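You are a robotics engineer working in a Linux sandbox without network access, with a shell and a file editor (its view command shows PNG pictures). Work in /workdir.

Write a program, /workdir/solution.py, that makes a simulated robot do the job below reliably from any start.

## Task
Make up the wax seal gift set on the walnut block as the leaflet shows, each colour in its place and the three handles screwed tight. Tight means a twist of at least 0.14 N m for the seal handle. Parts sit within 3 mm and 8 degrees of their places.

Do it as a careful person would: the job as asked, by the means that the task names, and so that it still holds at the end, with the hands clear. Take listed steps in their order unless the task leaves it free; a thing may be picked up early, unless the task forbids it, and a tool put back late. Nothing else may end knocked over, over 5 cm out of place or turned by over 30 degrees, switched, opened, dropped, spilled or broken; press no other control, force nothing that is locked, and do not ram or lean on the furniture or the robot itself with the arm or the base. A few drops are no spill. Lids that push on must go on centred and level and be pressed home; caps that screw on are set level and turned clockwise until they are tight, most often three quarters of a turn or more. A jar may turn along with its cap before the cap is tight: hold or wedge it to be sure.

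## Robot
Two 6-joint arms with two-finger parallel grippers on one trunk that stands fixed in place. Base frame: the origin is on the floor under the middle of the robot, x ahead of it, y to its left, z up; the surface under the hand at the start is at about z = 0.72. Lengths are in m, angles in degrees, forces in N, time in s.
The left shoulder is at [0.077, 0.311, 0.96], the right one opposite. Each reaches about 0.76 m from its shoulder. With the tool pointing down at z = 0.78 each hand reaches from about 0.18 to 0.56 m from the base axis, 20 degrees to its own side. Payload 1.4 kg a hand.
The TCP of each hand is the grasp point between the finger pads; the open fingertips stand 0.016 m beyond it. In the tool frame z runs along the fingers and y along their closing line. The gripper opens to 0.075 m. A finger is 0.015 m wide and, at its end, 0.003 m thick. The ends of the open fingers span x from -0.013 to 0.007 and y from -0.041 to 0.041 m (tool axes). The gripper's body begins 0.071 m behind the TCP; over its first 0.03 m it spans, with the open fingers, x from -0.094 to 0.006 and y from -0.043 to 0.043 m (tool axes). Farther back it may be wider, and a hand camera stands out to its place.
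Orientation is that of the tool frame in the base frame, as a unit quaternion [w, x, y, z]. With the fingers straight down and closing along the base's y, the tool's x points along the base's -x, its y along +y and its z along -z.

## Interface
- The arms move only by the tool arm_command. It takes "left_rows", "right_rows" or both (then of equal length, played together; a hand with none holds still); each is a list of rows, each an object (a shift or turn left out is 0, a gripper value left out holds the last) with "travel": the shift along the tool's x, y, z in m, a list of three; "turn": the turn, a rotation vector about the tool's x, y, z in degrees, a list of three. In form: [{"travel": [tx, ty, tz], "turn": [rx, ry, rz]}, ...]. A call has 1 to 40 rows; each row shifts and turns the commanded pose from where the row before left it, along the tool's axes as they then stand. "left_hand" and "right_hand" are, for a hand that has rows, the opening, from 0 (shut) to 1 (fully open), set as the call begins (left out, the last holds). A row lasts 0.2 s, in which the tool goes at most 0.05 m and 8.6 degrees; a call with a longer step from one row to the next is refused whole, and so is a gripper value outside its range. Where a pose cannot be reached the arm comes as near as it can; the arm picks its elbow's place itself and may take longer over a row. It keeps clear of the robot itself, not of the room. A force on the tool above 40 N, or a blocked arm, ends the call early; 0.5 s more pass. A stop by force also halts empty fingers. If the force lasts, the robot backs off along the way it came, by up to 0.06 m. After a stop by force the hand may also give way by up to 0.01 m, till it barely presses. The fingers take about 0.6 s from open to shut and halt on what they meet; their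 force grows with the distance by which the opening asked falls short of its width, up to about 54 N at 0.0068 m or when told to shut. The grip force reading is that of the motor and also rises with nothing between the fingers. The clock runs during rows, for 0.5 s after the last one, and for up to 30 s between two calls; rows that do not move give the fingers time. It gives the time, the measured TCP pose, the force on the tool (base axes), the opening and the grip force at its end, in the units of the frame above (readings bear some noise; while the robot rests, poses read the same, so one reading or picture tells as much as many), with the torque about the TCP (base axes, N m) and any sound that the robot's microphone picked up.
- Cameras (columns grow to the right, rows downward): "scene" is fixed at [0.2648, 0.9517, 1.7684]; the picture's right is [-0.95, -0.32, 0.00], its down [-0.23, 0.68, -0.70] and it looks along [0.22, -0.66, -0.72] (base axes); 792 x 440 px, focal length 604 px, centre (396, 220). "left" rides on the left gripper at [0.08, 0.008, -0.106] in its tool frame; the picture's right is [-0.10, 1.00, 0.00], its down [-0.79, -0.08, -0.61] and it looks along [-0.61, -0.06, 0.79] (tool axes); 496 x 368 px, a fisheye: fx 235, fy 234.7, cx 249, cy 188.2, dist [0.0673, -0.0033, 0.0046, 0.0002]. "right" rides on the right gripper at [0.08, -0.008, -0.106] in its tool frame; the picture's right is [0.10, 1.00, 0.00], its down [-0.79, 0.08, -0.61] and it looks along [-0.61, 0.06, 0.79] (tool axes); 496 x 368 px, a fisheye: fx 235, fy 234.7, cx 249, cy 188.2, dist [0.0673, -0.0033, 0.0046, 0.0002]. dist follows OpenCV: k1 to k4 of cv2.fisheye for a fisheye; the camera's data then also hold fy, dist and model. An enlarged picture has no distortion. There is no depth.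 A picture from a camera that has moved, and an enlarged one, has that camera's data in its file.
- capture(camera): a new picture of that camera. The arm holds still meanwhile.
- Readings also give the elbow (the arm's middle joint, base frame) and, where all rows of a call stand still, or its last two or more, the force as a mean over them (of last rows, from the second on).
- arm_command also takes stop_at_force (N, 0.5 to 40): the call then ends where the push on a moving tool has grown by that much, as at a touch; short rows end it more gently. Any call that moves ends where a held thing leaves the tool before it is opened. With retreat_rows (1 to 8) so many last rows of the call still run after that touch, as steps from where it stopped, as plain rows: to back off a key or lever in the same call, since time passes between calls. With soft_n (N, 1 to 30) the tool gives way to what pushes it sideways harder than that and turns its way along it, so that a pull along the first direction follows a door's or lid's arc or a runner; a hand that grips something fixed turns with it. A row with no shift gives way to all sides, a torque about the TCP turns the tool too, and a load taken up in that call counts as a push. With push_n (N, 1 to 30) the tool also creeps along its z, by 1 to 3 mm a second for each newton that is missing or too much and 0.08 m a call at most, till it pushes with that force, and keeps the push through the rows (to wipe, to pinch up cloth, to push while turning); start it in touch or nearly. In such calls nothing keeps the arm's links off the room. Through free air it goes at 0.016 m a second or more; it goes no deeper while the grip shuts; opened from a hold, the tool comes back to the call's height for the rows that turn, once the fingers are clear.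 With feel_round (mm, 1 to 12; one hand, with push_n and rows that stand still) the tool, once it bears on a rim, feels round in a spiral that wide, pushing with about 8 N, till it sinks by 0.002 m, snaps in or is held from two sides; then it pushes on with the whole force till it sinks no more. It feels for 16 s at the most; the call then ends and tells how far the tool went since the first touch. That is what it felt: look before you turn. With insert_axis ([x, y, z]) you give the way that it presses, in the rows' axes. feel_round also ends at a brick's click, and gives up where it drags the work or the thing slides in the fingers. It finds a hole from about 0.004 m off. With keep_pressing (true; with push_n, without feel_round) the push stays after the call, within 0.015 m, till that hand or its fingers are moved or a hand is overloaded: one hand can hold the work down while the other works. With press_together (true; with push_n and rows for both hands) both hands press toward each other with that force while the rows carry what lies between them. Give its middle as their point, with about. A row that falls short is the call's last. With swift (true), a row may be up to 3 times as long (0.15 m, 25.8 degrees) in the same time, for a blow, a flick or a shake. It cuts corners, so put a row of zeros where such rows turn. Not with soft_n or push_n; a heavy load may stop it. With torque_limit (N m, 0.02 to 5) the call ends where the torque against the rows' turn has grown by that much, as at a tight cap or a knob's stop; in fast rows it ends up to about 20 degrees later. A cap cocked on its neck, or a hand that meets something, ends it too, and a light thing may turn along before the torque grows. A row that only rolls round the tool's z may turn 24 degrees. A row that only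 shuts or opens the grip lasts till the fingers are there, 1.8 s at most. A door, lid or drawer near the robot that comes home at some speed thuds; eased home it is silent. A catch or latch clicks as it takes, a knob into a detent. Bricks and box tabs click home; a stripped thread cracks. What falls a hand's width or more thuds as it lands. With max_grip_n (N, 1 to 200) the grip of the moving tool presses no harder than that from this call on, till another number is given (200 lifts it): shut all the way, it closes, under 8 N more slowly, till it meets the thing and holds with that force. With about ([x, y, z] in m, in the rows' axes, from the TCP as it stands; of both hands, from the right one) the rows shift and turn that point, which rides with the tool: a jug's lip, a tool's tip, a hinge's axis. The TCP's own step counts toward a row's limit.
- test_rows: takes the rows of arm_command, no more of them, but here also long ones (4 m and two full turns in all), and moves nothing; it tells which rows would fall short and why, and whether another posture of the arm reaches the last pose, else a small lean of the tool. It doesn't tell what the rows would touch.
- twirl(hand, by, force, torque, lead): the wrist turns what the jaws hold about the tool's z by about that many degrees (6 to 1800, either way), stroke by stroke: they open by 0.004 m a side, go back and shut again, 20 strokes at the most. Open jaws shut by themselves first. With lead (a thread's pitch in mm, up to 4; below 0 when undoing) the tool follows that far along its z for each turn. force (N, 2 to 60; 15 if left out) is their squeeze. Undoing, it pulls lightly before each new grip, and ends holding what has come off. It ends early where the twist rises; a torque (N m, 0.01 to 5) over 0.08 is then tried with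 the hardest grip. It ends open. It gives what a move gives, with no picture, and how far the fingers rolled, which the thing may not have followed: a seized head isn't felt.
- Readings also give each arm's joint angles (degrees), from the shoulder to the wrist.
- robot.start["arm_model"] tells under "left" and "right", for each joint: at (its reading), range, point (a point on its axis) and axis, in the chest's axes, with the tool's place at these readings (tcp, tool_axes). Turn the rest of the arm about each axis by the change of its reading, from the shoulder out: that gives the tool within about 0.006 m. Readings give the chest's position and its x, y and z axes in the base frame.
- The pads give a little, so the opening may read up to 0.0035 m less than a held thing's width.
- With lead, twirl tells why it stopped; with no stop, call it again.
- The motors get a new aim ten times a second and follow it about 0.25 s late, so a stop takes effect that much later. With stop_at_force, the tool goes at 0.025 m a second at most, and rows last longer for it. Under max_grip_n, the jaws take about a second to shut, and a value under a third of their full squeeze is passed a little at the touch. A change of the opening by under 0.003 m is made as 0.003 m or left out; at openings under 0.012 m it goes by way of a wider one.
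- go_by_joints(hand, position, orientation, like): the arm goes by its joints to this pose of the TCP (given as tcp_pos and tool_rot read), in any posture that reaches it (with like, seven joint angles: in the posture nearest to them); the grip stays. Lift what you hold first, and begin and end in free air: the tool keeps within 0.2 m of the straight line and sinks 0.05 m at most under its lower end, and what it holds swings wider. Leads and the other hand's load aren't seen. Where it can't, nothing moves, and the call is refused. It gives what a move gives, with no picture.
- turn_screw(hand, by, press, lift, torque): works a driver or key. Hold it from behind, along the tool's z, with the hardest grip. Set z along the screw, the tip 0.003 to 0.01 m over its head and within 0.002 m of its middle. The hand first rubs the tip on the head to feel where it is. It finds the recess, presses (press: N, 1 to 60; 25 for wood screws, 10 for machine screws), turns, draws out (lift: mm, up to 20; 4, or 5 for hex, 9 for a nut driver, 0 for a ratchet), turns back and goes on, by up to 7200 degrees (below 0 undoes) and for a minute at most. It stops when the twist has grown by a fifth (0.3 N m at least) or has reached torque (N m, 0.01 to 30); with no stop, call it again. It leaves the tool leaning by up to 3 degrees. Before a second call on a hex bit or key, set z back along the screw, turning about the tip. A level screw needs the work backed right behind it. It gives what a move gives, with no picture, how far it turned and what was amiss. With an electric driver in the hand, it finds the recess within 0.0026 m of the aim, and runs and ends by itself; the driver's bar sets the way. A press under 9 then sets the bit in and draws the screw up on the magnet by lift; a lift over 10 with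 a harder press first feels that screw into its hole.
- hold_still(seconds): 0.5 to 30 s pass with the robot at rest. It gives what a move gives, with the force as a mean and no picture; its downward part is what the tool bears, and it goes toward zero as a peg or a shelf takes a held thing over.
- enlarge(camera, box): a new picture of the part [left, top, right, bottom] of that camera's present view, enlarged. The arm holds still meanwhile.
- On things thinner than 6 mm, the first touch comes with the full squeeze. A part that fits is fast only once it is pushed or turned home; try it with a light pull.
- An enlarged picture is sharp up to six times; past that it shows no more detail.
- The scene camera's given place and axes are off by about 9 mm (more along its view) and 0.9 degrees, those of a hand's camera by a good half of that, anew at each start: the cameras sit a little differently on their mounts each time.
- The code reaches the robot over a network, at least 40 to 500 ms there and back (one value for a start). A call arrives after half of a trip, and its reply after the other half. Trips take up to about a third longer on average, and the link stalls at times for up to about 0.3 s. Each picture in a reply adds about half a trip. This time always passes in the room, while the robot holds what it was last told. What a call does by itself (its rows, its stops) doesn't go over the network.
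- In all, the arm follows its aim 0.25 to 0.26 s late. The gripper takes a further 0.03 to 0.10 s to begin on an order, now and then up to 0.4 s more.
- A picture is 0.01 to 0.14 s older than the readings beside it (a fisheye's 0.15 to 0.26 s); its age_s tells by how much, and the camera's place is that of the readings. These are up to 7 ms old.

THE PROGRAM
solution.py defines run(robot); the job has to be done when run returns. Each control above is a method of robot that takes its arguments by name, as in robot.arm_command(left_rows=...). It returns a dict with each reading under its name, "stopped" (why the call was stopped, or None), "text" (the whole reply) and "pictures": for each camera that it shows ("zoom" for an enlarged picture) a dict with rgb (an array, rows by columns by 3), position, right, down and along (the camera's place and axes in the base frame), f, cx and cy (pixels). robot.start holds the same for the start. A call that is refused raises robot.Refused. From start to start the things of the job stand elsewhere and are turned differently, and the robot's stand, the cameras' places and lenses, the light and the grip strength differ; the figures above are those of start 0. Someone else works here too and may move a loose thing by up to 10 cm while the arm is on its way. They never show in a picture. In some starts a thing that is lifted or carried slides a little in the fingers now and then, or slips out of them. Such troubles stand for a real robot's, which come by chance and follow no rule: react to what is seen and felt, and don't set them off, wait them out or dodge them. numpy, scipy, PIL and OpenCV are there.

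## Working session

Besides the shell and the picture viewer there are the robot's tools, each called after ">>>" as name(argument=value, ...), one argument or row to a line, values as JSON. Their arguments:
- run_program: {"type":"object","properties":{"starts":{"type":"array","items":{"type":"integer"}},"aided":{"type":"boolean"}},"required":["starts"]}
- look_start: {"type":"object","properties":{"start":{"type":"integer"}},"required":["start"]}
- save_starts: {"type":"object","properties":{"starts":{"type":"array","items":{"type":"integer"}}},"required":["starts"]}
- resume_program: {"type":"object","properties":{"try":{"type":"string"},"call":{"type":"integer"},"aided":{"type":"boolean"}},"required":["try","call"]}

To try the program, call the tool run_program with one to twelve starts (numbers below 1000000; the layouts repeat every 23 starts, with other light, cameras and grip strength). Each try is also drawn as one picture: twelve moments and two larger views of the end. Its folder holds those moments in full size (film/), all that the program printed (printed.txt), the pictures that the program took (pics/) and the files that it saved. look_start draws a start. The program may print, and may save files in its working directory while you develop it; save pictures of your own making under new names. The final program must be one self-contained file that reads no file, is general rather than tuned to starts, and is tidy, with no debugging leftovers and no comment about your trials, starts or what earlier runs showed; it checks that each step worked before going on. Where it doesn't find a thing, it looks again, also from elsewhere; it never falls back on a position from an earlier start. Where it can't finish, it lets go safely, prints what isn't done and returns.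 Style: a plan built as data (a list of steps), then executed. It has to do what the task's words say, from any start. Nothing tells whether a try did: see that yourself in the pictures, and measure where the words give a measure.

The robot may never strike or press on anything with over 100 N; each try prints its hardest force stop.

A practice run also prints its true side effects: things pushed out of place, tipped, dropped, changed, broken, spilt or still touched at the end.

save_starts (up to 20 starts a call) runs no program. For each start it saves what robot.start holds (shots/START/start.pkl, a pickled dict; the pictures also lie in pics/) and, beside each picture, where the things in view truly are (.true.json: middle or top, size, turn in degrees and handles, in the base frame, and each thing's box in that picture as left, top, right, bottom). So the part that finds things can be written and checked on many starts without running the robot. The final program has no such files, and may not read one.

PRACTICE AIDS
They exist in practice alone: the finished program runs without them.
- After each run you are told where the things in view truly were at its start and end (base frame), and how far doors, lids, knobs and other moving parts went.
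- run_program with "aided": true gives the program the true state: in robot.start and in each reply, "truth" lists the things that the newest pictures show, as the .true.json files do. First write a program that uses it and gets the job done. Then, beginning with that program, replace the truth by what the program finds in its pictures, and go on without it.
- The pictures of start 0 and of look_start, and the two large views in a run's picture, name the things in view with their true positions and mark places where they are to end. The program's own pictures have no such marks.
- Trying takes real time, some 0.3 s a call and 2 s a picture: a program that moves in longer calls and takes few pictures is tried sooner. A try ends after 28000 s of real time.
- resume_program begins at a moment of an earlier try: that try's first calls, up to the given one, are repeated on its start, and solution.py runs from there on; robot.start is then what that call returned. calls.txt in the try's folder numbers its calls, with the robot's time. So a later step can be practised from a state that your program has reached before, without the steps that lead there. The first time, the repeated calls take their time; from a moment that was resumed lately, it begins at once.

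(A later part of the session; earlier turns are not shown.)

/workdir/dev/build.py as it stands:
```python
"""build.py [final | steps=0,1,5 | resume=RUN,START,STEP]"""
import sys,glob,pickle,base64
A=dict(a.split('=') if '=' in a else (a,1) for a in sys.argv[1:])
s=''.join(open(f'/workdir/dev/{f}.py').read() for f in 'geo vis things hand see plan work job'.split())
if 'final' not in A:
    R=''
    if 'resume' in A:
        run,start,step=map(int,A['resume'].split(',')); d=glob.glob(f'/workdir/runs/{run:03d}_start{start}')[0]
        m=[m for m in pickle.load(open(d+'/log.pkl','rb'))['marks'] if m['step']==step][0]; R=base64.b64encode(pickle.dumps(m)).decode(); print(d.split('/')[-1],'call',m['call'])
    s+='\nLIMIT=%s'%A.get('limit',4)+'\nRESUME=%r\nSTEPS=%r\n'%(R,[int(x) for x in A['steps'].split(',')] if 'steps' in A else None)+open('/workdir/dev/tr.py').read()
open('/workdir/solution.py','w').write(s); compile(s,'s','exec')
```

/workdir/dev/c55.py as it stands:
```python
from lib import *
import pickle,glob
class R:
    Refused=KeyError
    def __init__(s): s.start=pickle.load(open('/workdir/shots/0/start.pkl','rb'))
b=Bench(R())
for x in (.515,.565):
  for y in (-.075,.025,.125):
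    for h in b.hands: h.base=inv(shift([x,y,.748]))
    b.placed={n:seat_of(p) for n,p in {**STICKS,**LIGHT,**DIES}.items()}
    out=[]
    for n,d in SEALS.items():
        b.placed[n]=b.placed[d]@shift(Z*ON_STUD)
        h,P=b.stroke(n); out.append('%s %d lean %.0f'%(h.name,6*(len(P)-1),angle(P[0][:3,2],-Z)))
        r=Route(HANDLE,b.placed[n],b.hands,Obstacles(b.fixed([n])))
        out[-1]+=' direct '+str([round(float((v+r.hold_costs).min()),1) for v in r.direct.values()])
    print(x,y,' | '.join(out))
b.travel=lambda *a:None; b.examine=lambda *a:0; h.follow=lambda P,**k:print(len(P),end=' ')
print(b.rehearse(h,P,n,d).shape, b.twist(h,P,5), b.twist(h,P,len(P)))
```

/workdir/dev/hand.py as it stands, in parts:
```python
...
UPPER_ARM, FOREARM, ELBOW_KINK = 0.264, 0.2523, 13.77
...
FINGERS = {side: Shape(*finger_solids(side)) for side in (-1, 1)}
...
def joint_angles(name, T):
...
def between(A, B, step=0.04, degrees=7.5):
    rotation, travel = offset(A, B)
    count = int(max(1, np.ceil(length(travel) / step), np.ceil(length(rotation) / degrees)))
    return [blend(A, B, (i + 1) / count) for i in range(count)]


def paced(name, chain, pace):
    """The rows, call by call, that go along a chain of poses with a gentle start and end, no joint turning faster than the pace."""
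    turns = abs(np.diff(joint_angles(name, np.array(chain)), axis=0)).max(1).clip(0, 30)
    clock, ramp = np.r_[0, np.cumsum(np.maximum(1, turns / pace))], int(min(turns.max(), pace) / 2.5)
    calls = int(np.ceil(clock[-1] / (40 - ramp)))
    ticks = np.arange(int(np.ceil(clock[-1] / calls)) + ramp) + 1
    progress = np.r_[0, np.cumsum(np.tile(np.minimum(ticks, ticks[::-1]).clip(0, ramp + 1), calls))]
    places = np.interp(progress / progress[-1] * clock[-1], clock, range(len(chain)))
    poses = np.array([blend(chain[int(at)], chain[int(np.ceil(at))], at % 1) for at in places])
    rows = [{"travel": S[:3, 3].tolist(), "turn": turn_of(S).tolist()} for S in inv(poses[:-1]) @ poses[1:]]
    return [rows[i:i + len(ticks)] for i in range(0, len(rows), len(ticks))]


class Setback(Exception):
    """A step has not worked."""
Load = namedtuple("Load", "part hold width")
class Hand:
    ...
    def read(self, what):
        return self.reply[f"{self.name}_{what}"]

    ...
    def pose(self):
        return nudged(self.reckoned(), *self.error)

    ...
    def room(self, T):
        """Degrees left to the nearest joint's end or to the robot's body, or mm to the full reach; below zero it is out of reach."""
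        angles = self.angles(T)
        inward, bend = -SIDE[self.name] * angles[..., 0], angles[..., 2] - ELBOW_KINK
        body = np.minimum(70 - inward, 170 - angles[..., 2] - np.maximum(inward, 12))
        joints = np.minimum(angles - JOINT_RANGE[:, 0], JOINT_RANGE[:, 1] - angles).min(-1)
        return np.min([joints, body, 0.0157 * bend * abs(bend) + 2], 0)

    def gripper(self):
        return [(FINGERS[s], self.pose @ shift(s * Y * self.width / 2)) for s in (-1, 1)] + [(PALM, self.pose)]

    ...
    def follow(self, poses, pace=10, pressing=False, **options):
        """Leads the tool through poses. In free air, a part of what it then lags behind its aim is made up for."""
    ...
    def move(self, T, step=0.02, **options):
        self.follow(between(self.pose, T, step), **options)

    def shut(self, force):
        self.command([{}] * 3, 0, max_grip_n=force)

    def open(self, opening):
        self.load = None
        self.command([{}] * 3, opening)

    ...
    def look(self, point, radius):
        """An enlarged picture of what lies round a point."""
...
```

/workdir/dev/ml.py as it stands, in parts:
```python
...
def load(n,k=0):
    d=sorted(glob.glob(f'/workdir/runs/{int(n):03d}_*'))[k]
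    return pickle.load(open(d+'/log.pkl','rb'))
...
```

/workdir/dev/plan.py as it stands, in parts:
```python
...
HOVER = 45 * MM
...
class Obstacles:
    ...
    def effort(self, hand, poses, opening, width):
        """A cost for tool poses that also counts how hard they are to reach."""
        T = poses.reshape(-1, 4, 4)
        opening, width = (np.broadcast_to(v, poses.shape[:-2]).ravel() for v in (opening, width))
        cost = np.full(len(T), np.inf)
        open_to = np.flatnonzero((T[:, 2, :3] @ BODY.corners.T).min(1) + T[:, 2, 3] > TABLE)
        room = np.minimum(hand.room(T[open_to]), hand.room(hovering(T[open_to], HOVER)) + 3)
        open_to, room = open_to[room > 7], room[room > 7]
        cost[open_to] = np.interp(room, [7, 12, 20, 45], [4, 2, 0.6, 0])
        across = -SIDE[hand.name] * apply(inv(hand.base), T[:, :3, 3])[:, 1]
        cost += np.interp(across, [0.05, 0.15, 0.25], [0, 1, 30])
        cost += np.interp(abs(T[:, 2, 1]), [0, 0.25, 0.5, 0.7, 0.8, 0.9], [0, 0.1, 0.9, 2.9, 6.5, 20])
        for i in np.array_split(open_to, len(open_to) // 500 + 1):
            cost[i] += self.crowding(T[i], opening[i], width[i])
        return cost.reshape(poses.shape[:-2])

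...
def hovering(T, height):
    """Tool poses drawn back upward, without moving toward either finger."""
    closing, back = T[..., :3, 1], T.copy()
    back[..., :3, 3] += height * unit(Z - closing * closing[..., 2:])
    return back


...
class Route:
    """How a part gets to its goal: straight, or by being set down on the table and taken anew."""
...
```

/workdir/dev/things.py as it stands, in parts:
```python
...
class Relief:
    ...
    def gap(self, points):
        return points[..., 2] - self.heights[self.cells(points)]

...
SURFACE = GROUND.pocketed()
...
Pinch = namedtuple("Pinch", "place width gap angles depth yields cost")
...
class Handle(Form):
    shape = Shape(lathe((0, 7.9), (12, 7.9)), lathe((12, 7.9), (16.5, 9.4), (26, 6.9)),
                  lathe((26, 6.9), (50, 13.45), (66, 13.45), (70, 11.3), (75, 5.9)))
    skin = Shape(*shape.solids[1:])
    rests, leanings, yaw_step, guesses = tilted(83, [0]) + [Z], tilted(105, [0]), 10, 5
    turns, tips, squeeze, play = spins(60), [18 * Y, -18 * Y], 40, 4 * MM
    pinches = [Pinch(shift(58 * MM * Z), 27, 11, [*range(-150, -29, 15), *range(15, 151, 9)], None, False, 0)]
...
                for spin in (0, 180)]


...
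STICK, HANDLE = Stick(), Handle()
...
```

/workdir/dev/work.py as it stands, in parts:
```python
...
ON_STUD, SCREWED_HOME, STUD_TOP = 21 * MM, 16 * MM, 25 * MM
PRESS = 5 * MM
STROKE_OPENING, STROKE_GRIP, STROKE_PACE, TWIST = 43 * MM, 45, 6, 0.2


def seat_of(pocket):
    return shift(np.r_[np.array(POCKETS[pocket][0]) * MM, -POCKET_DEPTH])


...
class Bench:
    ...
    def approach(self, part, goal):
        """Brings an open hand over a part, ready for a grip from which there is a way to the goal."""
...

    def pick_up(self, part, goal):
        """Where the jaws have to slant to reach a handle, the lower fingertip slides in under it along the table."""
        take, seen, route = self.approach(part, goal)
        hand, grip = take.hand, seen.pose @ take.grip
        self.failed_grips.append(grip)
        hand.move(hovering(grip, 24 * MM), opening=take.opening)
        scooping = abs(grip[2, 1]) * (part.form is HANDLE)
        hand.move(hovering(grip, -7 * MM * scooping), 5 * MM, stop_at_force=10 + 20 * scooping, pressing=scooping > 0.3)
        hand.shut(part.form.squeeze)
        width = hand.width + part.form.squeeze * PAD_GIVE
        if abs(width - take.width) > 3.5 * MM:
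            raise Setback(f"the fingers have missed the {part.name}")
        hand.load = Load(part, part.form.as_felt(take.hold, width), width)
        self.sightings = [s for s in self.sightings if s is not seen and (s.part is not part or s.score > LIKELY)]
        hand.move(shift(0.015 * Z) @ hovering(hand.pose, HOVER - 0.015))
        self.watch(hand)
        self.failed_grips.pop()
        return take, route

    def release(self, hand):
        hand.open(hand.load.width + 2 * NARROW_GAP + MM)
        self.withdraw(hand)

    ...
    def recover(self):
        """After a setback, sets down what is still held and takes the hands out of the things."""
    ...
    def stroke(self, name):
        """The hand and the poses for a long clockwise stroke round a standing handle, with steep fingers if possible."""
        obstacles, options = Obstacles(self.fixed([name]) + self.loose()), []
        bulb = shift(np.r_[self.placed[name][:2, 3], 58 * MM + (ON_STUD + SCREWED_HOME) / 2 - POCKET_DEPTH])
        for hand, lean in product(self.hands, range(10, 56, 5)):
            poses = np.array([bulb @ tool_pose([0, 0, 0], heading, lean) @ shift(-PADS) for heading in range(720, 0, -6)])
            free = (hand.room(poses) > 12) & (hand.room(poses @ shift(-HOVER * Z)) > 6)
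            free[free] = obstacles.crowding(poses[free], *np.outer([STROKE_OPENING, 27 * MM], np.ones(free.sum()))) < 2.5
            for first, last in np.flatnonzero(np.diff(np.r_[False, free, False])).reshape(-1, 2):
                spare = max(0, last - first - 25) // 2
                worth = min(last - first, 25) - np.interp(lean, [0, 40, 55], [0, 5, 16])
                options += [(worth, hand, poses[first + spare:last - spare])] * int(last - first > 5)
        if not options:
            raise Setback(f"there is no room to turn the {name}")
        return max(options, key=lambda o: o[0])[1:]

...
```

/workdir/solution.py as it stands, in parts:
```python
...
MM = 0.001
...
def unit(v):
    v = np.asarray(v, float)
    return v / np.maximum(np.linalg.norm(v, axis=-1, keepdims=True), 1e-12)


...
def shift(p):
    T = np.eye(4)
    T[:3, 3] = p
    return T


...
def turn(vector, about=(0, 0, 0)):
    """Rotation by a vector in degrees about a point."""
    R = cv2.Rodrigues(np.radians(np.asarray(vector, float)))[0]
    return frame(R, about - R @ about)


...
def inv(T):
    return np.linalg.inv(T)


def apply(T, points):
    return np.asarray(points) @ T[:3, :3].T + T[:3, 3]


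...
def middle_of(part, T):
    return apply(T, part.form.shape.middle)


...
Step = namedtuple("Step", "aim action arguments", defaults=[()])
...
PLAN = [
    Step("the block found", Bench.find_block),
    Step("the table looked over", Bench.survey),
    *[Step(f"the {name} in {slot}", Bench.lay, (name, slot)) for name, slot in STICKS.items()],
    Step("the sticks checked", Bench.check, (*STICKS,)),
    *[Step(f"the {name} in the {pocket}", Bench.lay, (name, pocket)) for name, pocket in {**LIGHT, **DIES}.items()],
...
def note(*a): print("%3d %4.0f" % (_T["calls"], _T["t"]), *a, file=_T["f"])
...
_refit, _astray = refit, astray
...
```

```bash
cd /workdir/runs; grep -h " settle " 025_start*/trace.txt | awk '$6>6' | cut -c1-100 | sort -k6 -n -r | head -50; python3 - <<'E'
import pickle,glob,numpy as np
S=np.concatenate([pickle.load(open(f,'rb'))['settles'] for f in glob.glob('025_*/log.pkl')])
print(len(S),np.bincount(S[:,0].astype(int)),np.percentile(S[:,1],[50,75,90,95,99]))
E
awk '/STEP 13/,/STEP 14/' 025_start8/trace.txt | awk '/ stroke /,0' | grep -v "loc q\| fit " | cut -c1-160 | head -24; head -c 1500 025_start8/calls.txt
```

```text
541 1002    settle left 3 38.2 [ 24  94   0  24   2  69 -85]
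610 1029    settle right 2 18.7 [ 28  69   0  30  70 113  75]
462  960    settle left 2 17.6 [ 17  71   0  30  69  56 -70]
695 1188    settle right 3 15.5 [ 28  70   0  30  70 112  75]
713 1216    settle right 3 15.4 [ 28  70   0  30  70 112  75]
677 1160    settle right 2 12.3 [ 28  69   0  32  69 112  75]
627 1068    settle right 2 12.2 [ 28  68   0  33  69 112  75]
601 1009    settle right 2 11.7 [ 28  69   0  31  70 113  75]
644 1106    settle right 2 9.7 [ 28  68   0  33  68 112  75]
635 1086    settle right 2 8.8 [ 28  68   0  33  68 112  75]
661 1134    settle right 2 8.6 [ 28  68   0  33  68 112  75]
618 1048    settle right 2 7.3 [ 28  69   0  32  69 112  75]
2977 [   0 2418  537   19    3] [0.14142136 0.3        0.6164414  1.02469508 2.42259258]
583  975  stroke right 150 lean25
587  985   gap 4.1 err [-5.5 -3.4 -1.6] F [4.9, 3.1, 0.2] M [-0.03, 0.04, 0.07]
591  989   gap 4.0 err [-6.2 -0.6  0.2] F [-5.3, -2.8, 0.7] M [-0.02, -0.02, -0.01]
594  994   gap 3.5 err [ 0.   1.2 -1.9] F [1.8, 1.2, 0.1] M [-0.04, 0.0, -0.04]
597  999   gap 4.1 err [-3.  -0.9  1. ] F [-5.1, -1.8, 0.0] M [0.01, -0.01, -0.02]
598 1001   shut w25.2 g41.2 F [-0.2, -0.4, 1.1]
599 1008   ! right F [-4.3  0.2 16.6]  
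601 1009    settle right 2 11.7 [ 28  69   0  31  70 113  75]
601 1009   pressed [0.1 1.6 7.2] [-0.4 -0.6  0.7] F [-5.9, -2.0, 5.2] M [-0.1, 0.0, 0.02] w25.2
603 1011   gap 3.6 err [-6.4 -1.  -0.2] F [2.7, 2.1, 0.3] M [-0.03, 0.03, 0.01]
607 1021   shut w25.5 g41.2 F [4.4, 2.0, 2.6]
608 1027   ! right F [-4.  -0.3 20. ]  
610 1029    settle right 2 18.7 [ 28  69   0  30  70 113  75]
610 1029   pressed [1.7 0.6 4.8] [-0.4 -0.8  0.6] F [-7.0, -2.7, 6.1] M [-0.05, -0.04, 0.0] w25.5
612 1030   gap 3.1 err [-7.3 -1.5 -0.2] F [-4.2, -2.5, -0.5] M [-0.02, -0.04, 0.0]
615 1040   shut w25.8 g41.0 F [-6.4, -0.6, -1.0]
618 1048    settle right 2 7.3 [ 28  69   0  32  69 112  75]
618 1048   pressed [2.6 1.8 1.6] [ 0.2 -0.8  0.5] F [-4.2, -3.7, -1.1] M [-0.02, -0.13, 0.02] w25.8
620 1049   gap 2.6 err [-6.1 -1.1 -0.1] F [-4.4, -2.7, -0.2] M [0.0, -0.04, -0.01]
624 1060   shut w25.5 g41.3 F [1.5, 0.1, -0.2]
627 1068    settle right 2 12.2 [ 28  68   0  33  69 112  75]
627 1068   pressed [ 0.2 -0.4  2.2] [-0.1 -0.5  0.5] F [-6.4, -3.7, 0.9] M [-0.01, -0.01, -0.01] w25.5
629 1069   gap 2.2 err [-5.5 -0.8  0.1] F [-5.3, -3.6, 0.5] M [0.0, 0.01, -0.03]
632 1079   shut w25.5 g40.8 F [5.5, 2.0, 1.5]
1 1.6 s arm_command
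2 2.4 s arm_command
3 5.4 s arm_command
4 6.2 s arm_command
5 6.3 s enlarge
6 11.6 s arm_command
7 12.3 s arm_command
8 12.4 s enlarge
9 19.3 s arm_command
10 20.1 s arm_command
11 20.8 s arm_command
12 20.9 s enlarge
13 29.3 s arm_command
14 30.1 s arm_command
15 30.2 s enlarge
16 36.5 s arm_command
17 37.3 s arm_command
18 38.1 s arm_command
19 38.1 s enlarge
20 47.7 s arm_command
21 48.5 s arm_command
22 49.2 s arm_command
23 49.3 s enlarge
24 54.4 s arm_command
25 55.2 s arm_command
26 55.3 s enlarge
27 61.5 s arm_command
28 62.4 s arm_command
29 63.1 s arm_command
30 63.2 s enlarge
31 70.8 s arm_command
32 71.6 s arm_command
33 71.8 s enlarge
34 78.5 s arm_command
35 79.3 s arm_command
36 79.3 s enlarge
37 88.1 s arm_command
38 88.8 s arm_command
39 92.6 s arm_command
40 93.4 s arm_command
41 94.2 s arm_command
42 94.2 s enlarge
43 101.8 s arm_command
44 102.6 s arm_command
45 102.7 s enlarge
46 106.6 s arm_command
47 107.3 s arm_command
48 107.4 s enlarge
49 111.7 s arm_command
50 112.5 s arm_command
51 112.5 s enlarge
52 116.9 s arm_command
53 117.7 s arm_command
54 121.2 s arm_command
55 122.0 s arm_command
56 122.1 s enlarge
57 125.8 s arm_command
58 126.6 s arm_command
59 126.7 s enlarge
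60 132.2 s arm_command
61 133.0 s arm_command
62 133.1 s enlarge
63 140.0 s arm_command
64 140.8 s arm_command
65 140.8 s enlarge
66 157.2 s arm_command
67 158.0 s arm_command
68 158.8 s arm_command
69 161.4 s arm_command
70 162.2 s arm_command
71 162.3 s enlarge
```

```bash
cd /workdir/runs; for s in 0 2; do awk '/STEP 13/,/STEP 14/' 025_start$s/trace.txt | awk '/ stroke /,0' | grep "pressed\|shut\| ! " | cut -c1-120 | tail -14; echo; done; for s in 6 7 8; do grep -B5 "has slipped" 025_start$s/trace.txt | grep -v "loc q\|anchor" | cut -c1-150; done
```

```text
686 1294   shut w25.2 g39.3 F [-3.4, 0.0, 0.2]
688 1297   pressed [0.5 3.6 3.8] [ 1.1 -0.1  1. ] F [-0.1, -2.2, 5.5] M [-0.05, 0.02, 0.04] w25.2
690 1300   pressed [2.  3.6 4. ] [ 0.9 -0.7  0.8] F [-4.2, -1.5, 3.9] M [0.01, 0.0, 0.05] w25.2
692 1304   pressed [2.8 2.1 4.3] [ 0.2 -0.9  0.9] F [-3.1, -2.3, 3.7] M [0.02, -0.01, 0.03] w25.2
694 1307   pressed [2.4 0.1 5. ] [-0.3 -0.9  0.8] F [-3.1, -2.6, 3.5] M [-0.03, -0.02, 0.05] w25.2
696 1310   pressed [ 2.5 -1.2  5. ] [-0.4 -0.5  0.5] F [-3.8, -3.2, 5.1] M [-0.02, -0.02, 0.01] w25.2
701 1321   shut w25.2 g40.4 F [0.0, 0.0, -0.1]
703 1325   pressed [0.2 3.1 2.6] [ 1.2 -0.2  1. ] F [0.1, -0.5, 5.4] M [-0.01, 0.05, 0.02] w25.2
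705 1328   pressed [1.3 2.4 2.8] [ 1.  -0.5  1.1] F [1.2, 0.6, 5.0] M [0.0, 0.05, 0.04] w25.2
707 1331   pressed [2.6 0.8 3.1] [ 0.1 -0.9  0.7] F [-3.8, -2.2, 3.8] M [-0.05, 0.0, 0.09] w25.2
709 1335   pressed [2.  0.1 3.8] [-0.4 -0.5  1.2] F [-2.5, -2.4, 4.0] M [-0.05, -0.01, 0.17] w25.2
711 1337   pressed [ 1.7 -0.   3.7] [-0.6  0.1  1.6] F [-4.5, -1.9, 4.4] M [0.0, -0.06, 0.22] w25.2
716 1349   shut w25.5 g41.4 F [-3.9, -1.0, 0.7]
718 1353   pressed [1.  5.  3.4] [ 1.2 -1.4  3. ] F [2.0, -0.7, 3.9] M [0.01, 0.0, 0.4] w25.5

738 1250   pressed [-0.4  2.6  2.6] [1.1 0.5 0.9] F [2.8, 0.1, 5.4] M [-0.06, 0.04, 0.04] w25.3
740 1252   pressed [0.7 2.7 2.7] [0.8 0.1 0.9] F [-2.6, -1.3, 2.3] M [0.02, 0.0, 0.03] w25.3
742 1255   pressed [1.  1.8 3. ] [ 0.6 -0.3  0.9] F [-2.5, -1.9, 1.9] M [-0.01, -0.04, 0.09] w25.3
744 1258   pressed [0.8 0.7 3. ] [ 0.2 -0.1  0.4] F [-3.3, -2.8, 2.6] M [-0.03, -0.04, 0.05] w25.3
746 1261   pressed [0.7 0.8 3. ] [ 0.3 -0.2  0.6] F [-3.7, -2.8, 2.9] M [0.01, 0.0, 0.08] w25.3
751 1272   shut w25.6 g44.3 F [-2.3, -0.6, -1.0]
753 1275   pressed [-2.2  2.   0.6] [0.7 0.9 0.7] F [0.0, 0.3, 2.6] M [0.03, 0.06, 0.01] w25.3
755 1278   pressed [-1.4  2.5  0.6] [0.7 0.4 0.9] F [0.7, -0.2, 3.8] M [-0.04, 0.1, 0.03] w25.3
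757 1281   pressed [-0.5  1.9  0.5] [0.6 0.2 0.8] F [-2.6, -2.2, 0.5] M [0.05, -0.01, 0.07] w25.3
759 1284   pressed [-0.2  2.4  0.8] [0.4 0.3 1.1] F [-4.2, -3.4, 0.5] M [0.09, -0.03, 0.19] w25.3
761 1286   pressed [0.3 2.4 1. ] [0.5 0.3 1.5] F [-3.7, -3.6, 0.8] M [0.04, -0.08, 0.24] w25.3
767 1298   shut w25.4 g43.8 F [0.5, 0.3, 0.4]
769 1302   pressed [-0.1  4.7  2.5] [ 1.1 -0.5  2.7] F [2.6, -0.3, 3.4] M [0.01, 0.02, 0.43] w25.3
770 1303   ! right F [1.5 0.5 0.5]  right hand out of reach, approached as far as the arm can: row 1 (row 1: the arm can

624 1116   shut w25.7 g33.4 F [-0.3, -0.2, 0.0]
626 1118   lag [ 0.3  0.1 -2.1]
627 1118    fit pink handle q0.88 at [ -18.9 -261.9   30.4] t84.4 moved [ 0.5 -3.3  1.4] [-0.   1.1 -0.1] TRUE[8 1 1] t84
627 1118  put True [  36.  -100.    14.2] r[  -0.   -0. -126.]
628 1121   ! right F [-0.1 -0.4 -0.6] stopped in row 6 (right hand): the held thing left the tool; the commanded pose is now the measured one stopped 
628 1121 SETBACK the pink handle has slipped
--
836 1549   shut w25.4 g36.2 F [-0.9, 0.8, 1.2]
838 1551   lag [ 0.5 -0.7 -2.2]
839 1551    fit yellow handle q0.87 at [-205.4 -260.7   24. ] t86.5 moved [-2.3 -0.   1.7] [-0.4  1.1 -1.3] TRUE[10 -3  0] t84
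839 1551  put True [-32.  -40.   14.2] r[ -0.  -0. -96.]
840 1553   ! right F [-0.5 -0.6 -1.3] stopped in row 5 (right hand): the held thing left the tool; the commanded pose is now the measured one stopped 
840 1553 SETBACK the yellow handle has slipped
840 1553 RECOVER 
841 1554 SETBACK the yellow handle has slipped
 83  178    fit red stick q0.79 at [-79.8 270.8  25.4] t1.2 moved [-1.7  1.1 -0.8] [-0.4  0.3 -2.8] TRUE[ 1  0 -1] t1
 83  178  put True [  0.  105.   -6.8] r[  0.   0. 180.]
 84  180   ! left F [1.  0.1 0.2] stopped in row 7 (left hand): the held thing left the tool; the commanded pose is now the measured one stopped in ro
 84  180 SETBACK the red stick has slipped
--
102  201    fit red stick q0.77 at [-46.3 231.5  22.1] t1.0 moved [-1.3  0.7 -0.9] [-0.7  0.4 -1.2] TRUE[0 1 0] t0
102  201  put True [  0.  105.   -6.8] r[  0.   0. 180.]
103  204   ! left F [-1.1  0.2  0. ] stopped in row 6 (left hand): the held thing left the tool; the commanded pose is now the measured one stopped in
103  204 SETBACK the red stick has slipped
--
139  242  take left  cost 25.4 w15 open29 lean18 roll-7 skew0 room17
142  248    see green sti 0.71 [-137  136  -21] t90 TRUE[ 0  3 -1] t90; purple st 0.42 [-119   -8  -11] t2 TRUE[ 0  1 -1] t0
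142  248  take left  cost 24.0 w15 open21 lean14 roll-0 skew0 room28
147  256   shut w14.2 g17.1 F [-0.2, -1.1, 2.1]
148  258   ! left F [-1.2  0.1 -0.2] stopped in row 4 (left hand): the held thing left the tool; the commanded pose is now the measured one stopped in
148  258 SETBACK the green stick has slipped
--
809 1423   shut w25.4 g33.0 F [-0.8, -0.2, 0.5]
811 1425   lag [ 1.6 -0.3 -1.3]
812 1425    fit yellow handle q0.81 at [-224.  -206.4   19.7] t82.6 moved [-5.2 -0.8  0.4] [-0.5  1.6 -1.1] TRUE[6 0 1] t81
812 1425  put True [-32.  -40.   14.2] r[  -0.   -0. -114.]
813 1427   ! right F [ 1.5 -1.3 -2.1] stopped in row 5 (right hand): the held thing left the tool; the commanded pose is now the measured one stopped 
813 1427 SETBACK the yellow handle has slipped
813 1427 RECOVER 
814 1428 SETBACK the yellow handle has slipped
547  902   shut w25.5 g35.1 F [4.6, 0.4, 3.5]
549  904   lag [-1.2  0.6 -3. ]
550  904    fit pink handle q0.88 at [-128.9 -243.    31.9] t85.7 moved [-4.6  1.3  0. ] [-0.7  0.  -1.3] TRUE[ 5  3 -1] t84
550  904  put True [  36.  -100.    14.2] r[  -0.   -0. -132.]
551  906   ! right F [ 1.4 -0.3 -0.7] stopped in row 7 (right hand): the held thing left the tool; the commanded pose is now the measured one stopped 
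551  906 SETBACK the pink handle has slipped
```

```bash
cd /workdir/runs; ls -l --time-style=full-iso 025_start*/trace.txt | awk '{print $7,$9}' | cut -c1-8,19- | tr '\n' ' '; echo; awk '/STEP 13/,0' 025_start10/trace.txt | grep -v "loc q" | cut -c1-200 | head -24; echo; awk '/STEP 14/,0' 025_start11/trace.txt | grep -v "loc q" | cut -c1-200 | head -12
```

```text
01:12:18 025_start0/trace.txt 00:57:22 025_start10/trace.txt 01:14:59 025_start11/trace.txt 01:10:13 025_start2/trace.txt 01:03:01 025_start3/trace.txt 01:06:08 025_start5/trace.txt 01:14:49 025_start6/trace.txt 01:05:28 025_start7/trace.txt 01:09:33 025_start8/trace.txt 01:12:20 025_start9/trace.txt 
495  820 STEP 13 the pink handle tight on the hexagonal die cpu 119
498  825    see pink hand 0.82 [ 205 -165  -16] t84 TRUE[-6  7  0] t84
498  825  take right MAKESHIFT cost 23.1 w16 open28 lean53 roll42 skew0 room15
503  849    see pink hand 0.53 [ 194 -164  -16] t85 TRUE[5 6 0] t84
503  849  take right MAKESHIFT cost 20.6 w16 open28 lean53 roll44 skew0 room24
506  863   ! right F [-11.   -2.8   8. ]  
508  864   pressed [3.5 1.3 5.8] [ 0.4 -1.  -0. ] F [-5.0, -1.5, 3.9] M [0.02, -0.01, 0.0] w28.2
509  866   ! right F [-0.8 -0.5  0.4] stopped in row 1 (right hand): the held thing left the tool; the commanded pose is now the measured one stopped in row 1 (right hand): the held thing left the too
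509  866 SETBACK the right arm was stopped: stopped in row 1 (right hand): the held thing left the tool; the commanded pose is now the measured one
509  866 RECOVER 
512  870 STEP 13 the pink handle tight on the hexagonal die cpu 141
515  875    see pink hand 0.64 [ 211 -165  -16] t85 TRUE[0 6 0] t84
515  875  take left MAKESHIFT cost 24.2 w27 open39 lean59 roll-54 skew0 room12
520  903    see pink hand 0.74 [ 216 -167  -15] t84 TRUE[-5  8 -1] t84
520  903  take right MAKESHIFT cost 25.2 w16 open28 lean58 roll49 skew0 room17
525  932    see pink hand 0.48 [ 206 -168  -17] t85 TRUE[5 9 1] t84
525  932  take right MAKESHIFT cost 21.7 w27 open39 lean52 roll-48 skew0 room7
530  958    see pink hand 0.82 [ 206 -162  -17] t84 TRUE[5 3 1] t84
530  958  take left MAKESHIFT cost 22.2 w27 open39 lean56 roll-51 skew0 room11
535  983    see pink hand 0.74 [ 216 -168  -15] t84 TRUE[-5  9 -1] t84
535  983  take left MAKESHIFT cost 24.4 w27 open39 lean58 roll-54 skew0 room7
538  999   ! left F [-12.    6.8  19.7]  
541 1002    settle left 3 38.2 [ 24  94   0  24   2  69 -85]
541 1002   pressed [ 4.4 -3.2 10.1] [-0.9 -2.2 -0.9] F [-5.2, 1.6, 3.2] M [-0.01, -0.03, -0.01] w39.3

919 1570 STEP 14 the yellow handle tight on the triangular die cpu 198
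925 1584    see yellow ha 0.66 [ 163 -228  -16] t82 TRUE[2 2 0] t84
925 1584  take right MAKESHIFT cost 16.1 w27 open33 lean51 roll38 skew0 room11
929 1601    see yellow ha 0.64 [ 162 -226  -16] t85 TRUE[3 0 0] t84
929 1601  take right MAKESHIFT cost 16.1 w27 open39 lean53 roll43 skew0 room17
933 1617   pressed [2.3 1.7 5.1] [ 0.3 -0.8 -0.1] F [-7.6, -1.9, 5.7] M [0.0, 0.11, -0.01] w38.5
934 1619   shut w23.8 g32.5 F [0.5, 2.4, 1.9]
936 1622   lag [-2.5  0.1 -6. ]
937 1622    fit yellow handle q0.35 at [ 130.5 -256.9   18.5] t93.7 moved [-8.7  2.2 -8.9] [-1.1 -5.  -0.7] TRUE[ 4 -2 -4] t86
937 1622    fit yellow handle q0.57 at [ 132.7 -259.6   12.2] t87.2 moved [-3.5 -2.7 -5.9] [-0.9 -6.9 -2.8] TRUE[ 4  0 -2] t86
937 1622  put False [-206.8 -439.8  -19.7] r[-82.2 -23.6 -42.3]
940 1629    anchor right 10 innov [ 0.4 -0.3 -0.2] [3.  3.4 1.2] bias [-2.   1.  -1.4  1.   2.4 -1.8] base [576.3 117.  748.2]
```

View /workdir/runs/025_start10/film.png

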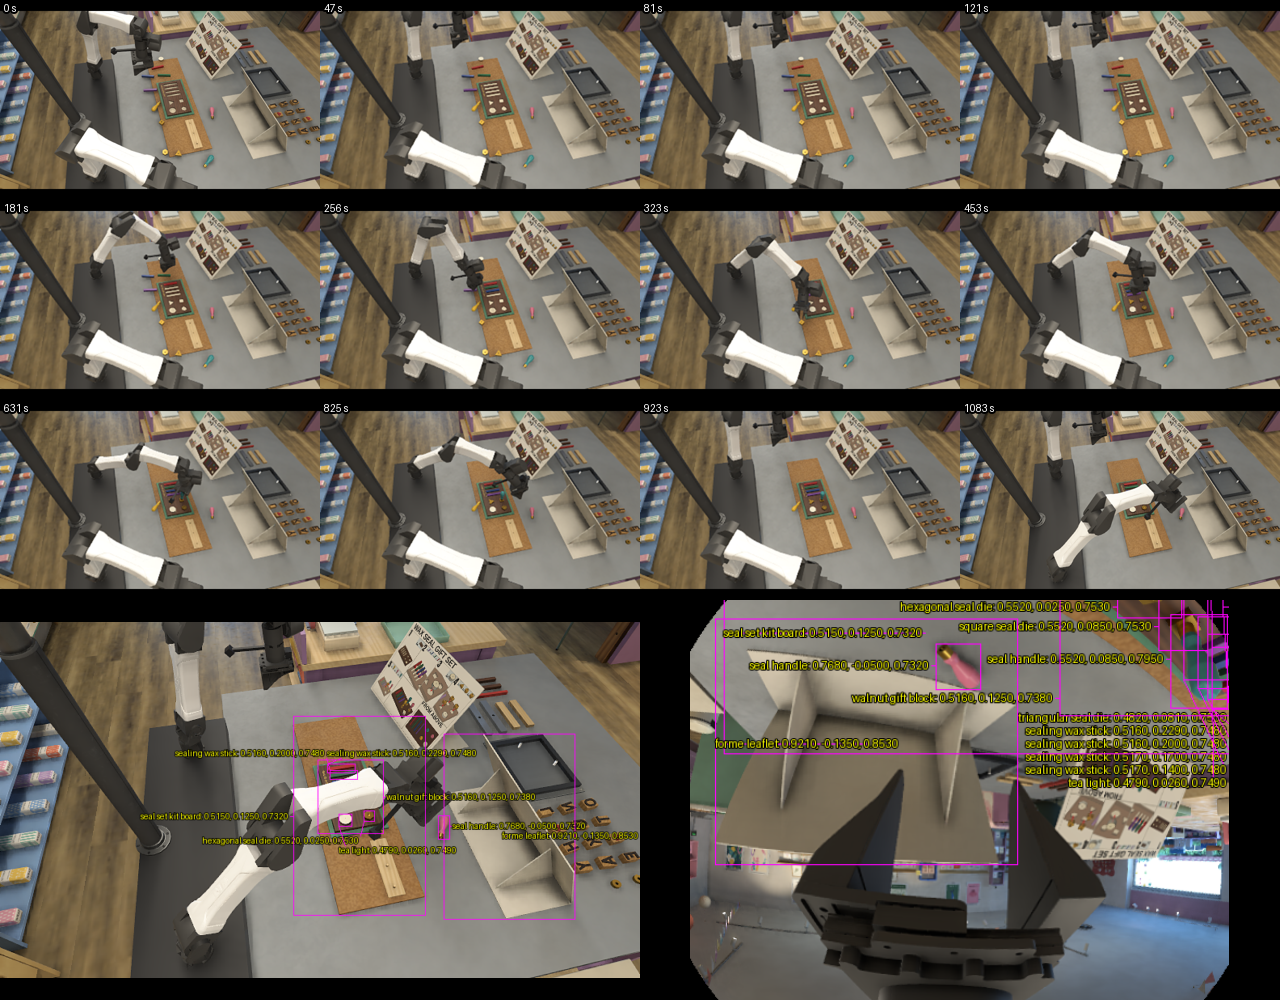

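```bash
cd /workdir/dev; python3 - <<'E'
h=open('hand.py').read()
h=h.replace('''    """The rows, call by call, that go along a chain of poses with a gentle start and end, no joint turning faster than the pace."""
    turns = abs(np.diff(joint_angles(name, np.array(chain)), axis=0)).max(1).clip(0, 30)
''','''    """The rows, call by call, that go along a chain of poses with a gentle start and end.

    No joint turns faster than the pace, and the elbow the slower the straighter it is."""
    angles = joint_angles(name, np.array(chain))
    angles[:, 2] = 100 * np.log(np.maximum(angles[:, 2] - ELBOW_KINK, 8))
    turns = abs(np.diff(angles, axis=0)).max(1).clip(0, 60)
''')
open('hand.py','w').write(h)
w=open('work.py').read()
w=w.replace("free = (hand.room(poses) > 12) &","free = (hand.room(poses) > 12) & (hand.angles(poses)[:, 2] > 45) &")
old=w[w.index('        scooping = abs('):w.index('        hand.shut(part.form.squeeze)')]
w=w.replace(old,'''        if take.makeshift and abs(grip[2, 1]) > 0.4:
            self.scoop(hand, grip, take)
        else:
            hand.move(grip, 5 * MM, stop_at_force=10)
''')
w=w.replace('''    def pick_up(self, part, goal):
        """Where the jaws have to slant to reach a handle, the lower fingertip slides in under it along the table."""
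''','''    def scoop(self, hand, grip, take):
        """With slanting jaws, slides the lower fingertip along the table in under a handle and keeps it down."""
        side = -int(np.sign(grip[2, 1]))
        finger = apply(grip @ shift(side * Y * take.opening / 2), FINGERS[side].corners)
        ahead = unit(-side * grip[:3, 1] * [1, 1, 0])
        touching = shift(-Z * (SURFACE.gap(finger).min() + SC[1] * MM)) @ grip
        path = [shift(ahead * mm * MM) @ touching for mm in np.arange(-6, SC[0] + 1, 2)]
        hand.follow(between(hand.pose, path[0], 4 * MM) + path + between(path[-1], shift(-Z * SC[2] * MM) @ path[-1], 3 * MM), pressing=True)

    def pick_up(self, part, goal):
''')
w=w.replace("PRESS = 5 * MM\n","PRESS = 5 * MM\nSC = [6, 2, 9]\n")
open('work.py','w').write(w)
p=open('plan.py').read()
p=p.replace("room = np.minimum(hand.room(T[open_to]), hand.room(hovering(T[open_to], HOVER)) + 3)","room = np.minimum(hand.room(T[open_to]) - 8 * abs(T[open_to, 2, 1]), hand.room(hovering(T[open_to], HOVER)) + 3)")
p=p.replace("[0, 0.25, 0.5, 0.7, 0.8, 0.9], [0, 0.1, 0.9, 2.9, 6.5, 20]","[0, 0.25, 0.5, 0.7, 0.87, 0.95], [0, 0.1, 0.9, 2.9, 7, 20]")
open('plan.py','w').write(p)
t=open('things.py').read()
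t=t.replace('''    pinches += [Pinch(shift(z * MM * Z) @ turn(Y * 90) @ turn(Z * spin), width, 6, range(-45, 46, 9), depth, False, cost)
                for z, width, depth, cost in ((55, 27, 6, 3), (55, 27, 1, 5), (6, 16, 2, 10))
                for spin in (0, 180)]''','''    pinches += [Pinch(shift(55 * MM * Z) @ turn(Y * 90) @ turn(Z * spin), 27, 6, range(-45, 46, 9), depth, False, cost)
                for depth, cost in ((6, 3), (1, 4.5), (-2, 7)) for spin in (0, 180)]''')
open('things.py','w').write(t)
b=open('build.py').read()
b=b.replace("open('/workdir/solution.py','w')","if 'exp' in A: s+=open('/workdir/dev/%s.py'%A['exp']).read()\nopen('/workdir/solution.py','w')")
open('build.py','w').write(b)
E
cat > x1.py <<'E'

# ---- experiment: scooping far handles
def _rel(b, hand, part, T, tag):
    view = hand.look(middle_of(part, T), .06)
    P, q = _refit(view, part, T, hand.gripper(), 6, 5, None, [shift(hand.pose[:3, :3] @ [0, y * MM, z * MM]) for y, z in ((0, 0), (0, 7), (5, 5), (-5, 5), (0, -5))])
    view.rec["items"].append((part.name, P, q))
    note("  REL", tag, "q%.2f" % q, "bulb in tool", apply(inv(hand.pose), apply(P, 55 * MM * Z)) * 1000, "moved", (apply(P, 55 * MM * Z) - apply(T, 55 * MM * Z)) * 1000, "w%.1f" % (hand.width * 1000), np.array(hand.read("joint angles")).round())
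def far(b):
    s = max((s for s in b.sightings if s.part.form is HANDLE and s.score > .25), key=lambda s: s.pose[0, 3]); part = s.part
    Route.onward = property(lambda R: ({h: np.zeros(len(R.holds)) for h in R.hands}, None))
    T0 = None
    for sc in ([6, 2, 9], [10, 2, 9], [6, 0, 12], [2, 2, 9]):
        SC[:] = sc; note("SC", sc); b.failed_grips = []
        try:
            take, seen, route = b.approach(part, seat_of("square pocket") @ shift(Z * ON_STUD))
            hand, grip = take.hand, seen.pose @ take.grip
            hand.move(hovering(grip, 24 * MM), opening=take.opening)
            _rel(b, hand, part, seen.pose, "hover")
            b.scoop(hand, grip, take)
            _rel(b, hand, part, seen.pose, "open")
            hand.shut(part.form.squeeze)
            _rel(b, hand, part, seen.pose, "shut")
            if hand.width < .02: raise Setback("missed")
            hand.load = Load(part, take.hold, hand.width); T0 = seen.pose if T0 is None else T0
            hand.move(shift(0.015 * Z) @ hovering(hand.pose, HOVER - 0.015))
            _rel(b, hand, part, hand.pose @ inv(take.hold), "lifted")
            hand.move(shift(Z * .012) @ grip); hand.move(shift(-Z * .002) @ grip, 3 * MM, pressing=True)
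            b.release(hand)
        except Setback:
            b.recover()
PLAN[2:] = [Step("far", far)]
TRIES = 1
E
OMP_NUM_THREADS=1 python3 c55.py 2>&1 | head -6; OMP_NUM_THREADS=1 python3 c61.py; OMP_NUM_THREADS=1 python3 c62.py; python3 build.py limit=4 exp=x1
```

```text
0.515 -0.075 right 144 lean 30 direct [0.9, 0.0] | right 150 lean 15 direct [9.3, 0.0] | right 144 lean 10 direct [0.8, 0.0]
0.515 0.025 right 108 lean 35 direct [0.0, 0.0] | right 132 lean 35 direct [0.3, 0.0] | right 150 lean 15 direct [0.0, 0.0]
0.515 0.125 left 144 lean 40 direct [0.0, 0.5] | left 120 lean 40 direct [0.0, 0.0] | left 150 lean 10 direct [0.0, 0.5]
0.565 -0.075 right 108 lean 40 direct [1.8, 0.0] | right 126 lean 40 direct [12.1, 0.0] | right 150 lean 15 direct [0.8, 0.0]
0.565 0.025 right 66 lean 40 direct [0.0, 0.0] | right 96 lean 40 direct [1.2, 0.0] | right 126 lean 40 direct [0.0, 0.0]
0.565 0.125 left 102 lean 40 direct [0.0, 0.7] | left 78 lean 40 direct [0.0, 0.0] | left 144 lean 25 direct [0.0, 0.4]
9 yellow handle
 right total (55, 6, 18) o39 effort 12.3 cost 3.0 onward 4.6 tilt53 room17 crowd4.5
 right total (55, 1, 27) o39 effort 11.2 cost 4.5 onward 4.7 tilt53 room22 crowd4.4
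 right total (55, 1, 18) o39 effort 11.4 cost 4.5 onward 4.6 tilt53 room21 crowd4.4
10 pink handle
 left total (55, 1, 9) o39 effort 13.6 cost 4.5 onward 4.5 tilt59 room17 crowd4.2
 left total (55, 1, 18) o39 effort 13.6 cost 4.5 onward 4.7 tilt-59 room17 crowd4.2
 left total (55, 1, 9) o33 effort 13.6 cost 5.3 onward 4.5 tilt59 room17 crowd4.2
 right total (55, -2, 27) o39 effort 10.7 cost 7.0 onward 4.5 tilt48 room16 crowd4.2
 right total (55, -2, 27) o33 effort 10.6 cost 7.8 onward 4.5 tilt48 room16 crowd4.2
11 yellow handle
 right total (55, 6, 27) o39 effort 8.5 cost 3.0 onward 5.0 tilt41 room17 crowd4.0
 right total (55, 1, 18) o33 effort 6.6 cost 5.3 onward 4.9 tilt47 room18 crowd0.9
 right total (55, 6, 27) o33 effort 8.5 cost 3.8 onward 5.0 tilt41 room17 crowd4.0
3 yellow handle
 left total (55, 6, 36) o39 effort 6.1 cost 3.1 onward 4.9 tilt33 room23 crowd3.9
 left total (55, 6, 27) o39 effort 6.4 cost 3.0 onward 4.7 tilt33 room21 crowd3.9
 left total (55, 6, 36) o33 effort 6.1 cost 3.9 onward 4.9 tilt33 room23 crowd3.9
20
the teal handle does not get tight
385
```

```bash
cd /workdir; ls; ls dev; wc -l dev/*.py | tail -80; cat dev/x1.py
```

```text
dev
pics
runs
shots
solution.py
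start0
am.py
build.py
c14.py
c15.py
c17.py
c19.py
c20.py
c21.py
c22.py
c23.py
c24.py
c25.py
c26.py
c27.py
c28.py
c28_old.py
c29.py
c30.py
c31.py
c32.py
c33.py
c34.py
c35.py
c36.py
c37.py
c38.py
c39.py
c40.py
c41.py
c42.py
c43.py
c44.py
c45.py
c46.py
c47.py
c48.py
c49.py
c50.py
c51.py
c52.py
c53.py
c54.py
c55.py
c56.py
c57.py
c58.py
c59.py
c60.py
c61.py
c62.py
c63.py
dbg.py
e10.py
e11.py
e12.py
e5.py
e7.py
e8.py
err018.pkl
geo.py
hand.py
job.py
lib.py
loceval.py
mk.sh
ml.py
mo.py
mont.py
old
ov.py
plan.py
poses018.pkl
poses018b.pkl
rec.py
see.py
sm.sh
sv.py
things.py
tr.py
vis.py
work.py
x1.py
xl.py
     6 dev/am.py
    12 dev/build.py
    33 dev/c14.py
    30 dev/c15.py
    19 dev/c17.py
    22 dev/c19.py
    24 dev/c20.py
    16 dev/c21.py
    16 dev/c22.py
    12 dev/c23.py
    20 dev/c24.py
    20 dev/c25.py
     9 dev/c26.py
     7 dev/c27.py
    39 dev/c28.py
    39 dev/c28_old.py
    14 dev/c29.py
    11 dev/c30.py
     7 dev/c31.py
    12 dev/c32.py
    10 dev/c33.py
    21 dev/c34.py
     7 dev/c35.py
     6 dev/c36.py
    12 dev/c37.py
    35 dev/c38.py
    15 dev/c39.py
    25 dev/c40.py
    20 dev/c41.py
     7 dev/c42.py
    31 dev/c43.py
     8 dev/c44.py
    16 dev/c45.py
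     6 dev/c46.py
    16 dev/c47.py
    10 dev/c48.py
    47 dev/c49.py
    10 dev/c50.py
    15 dev/c51.py
    30 dev/c52.py
    20 dev/c53.py
    16 dev/c54.py
    19 dev/c55.py
    21 dev/c56.py
    10 dev/c57.py
    12 dev/c58.py
    24 dev/c59.py
    11 dev/c60.py
    19 dev/c61.py
    32 dev/c62.py
    16 dev/c63.py
    13 dev/dbg.py
    21 dev/e10.py
    21 dev/e11.py
    16 dev/e12.py
    45 dev/e5.py
    33 dev/e7.py
    21 dev/e8.py
   197 dev/geo.py
   267 dev/hand.py
    50 dev/job.py
     6 dev/lib.py
    29 dev/loceval.py
     9 dev/ml.py
    13 dev/mo.py
    19 dev/mont.py
    20 dev/ov.py
   190 dev/plan.py
    33 dev/rec.py
   242 dev/see.py
     5 dev/sv.py
   199 dev/things.py
   119 dev/tr.py
   147 dev/vis.py
   466 dev/work.py
    32 dev/x1.py
    48 dev/xl.py
  3176 total

# ---- experiment: scooping far handles
def _rel(b, hand, part, T, tag):
    view = hand.look(middle_of(part, T), .06)
    P, q = _refit(view, part, T, hand.gripper(), 6, 5, None, [shift(hand.pose[:3, :3] @ [0, y * MM, z * MM]) for y, z in ((0, 0), (0, 7), (5, 5), (-5, 5), (0, -5))])
    view.rec["items"].append((part.name, P, q))
    note("  REL", tag, "q%.2f" % q, "bulb in tool", apply(inv(hand.pose), apply(P, 55 * MM * Z)) * 1000, "moved", (apply(P, 55 * MM * Z) - apply(T, 55 * MM * Z)) * 1000, "w%.1f" % (hand.width * 1000), np.array(hand.read("joint angles")).round())
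def far(b):
    s = max((s for s in b.sightings if s.part.form is HANDLE and s.score > .25), key=lambda s: s.pose[0, 3]); part = s.part
    Route.onward = property(lambda R: ({h: np.zeros(len(R.holds)) for h in R.hands}, None))
    T0 = None
    for sc in ([6, 2, 9], [10, 2, 9], [6, 0, 12], [2, 2, 9]):
        SC[:] = sc; note("SC", sc); b.failed_grips = []
        try:
            take, seen, route = b.approach(part, seat_of("square pocket") @ shift(Z * ON_STUD))
            hand, grip = take.hand, seen.pose @ take.grip
            hand.move(hovering(grip, 24 * MM), opening=take.opening)
            _rel(b, hand, part, seen.pose, "hover")
            b.scoop(hand, grip, take)
            _rel(b, hand, part, seen.pose, "open")
            hand.shut(part.form.squeeze)
            _rel(b, hand, part, seen.pose, "shut")
            if hand.width < .02: raise Setback("missed")
            hand.load = Load(part, take.hold, hand.width); T0 = seen.pose if T0 is None else T0
            hand.move(shift(0.015 * Z) @ hovering(hand.pose, HOVER - 0.015))
            _rel(b, hand, part, hand.pose @ inv(take.hold), "lifted")
            hand.move(shift(Z * .012) @ grip); hand.move(shift(-Z * .002) @ grip, 3 * MM, pressing=True)
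            b.release(hand)
        except Setback:
            b.recover()
PLAN[2:] = [Step("far", far)]
TRIES = 1
```

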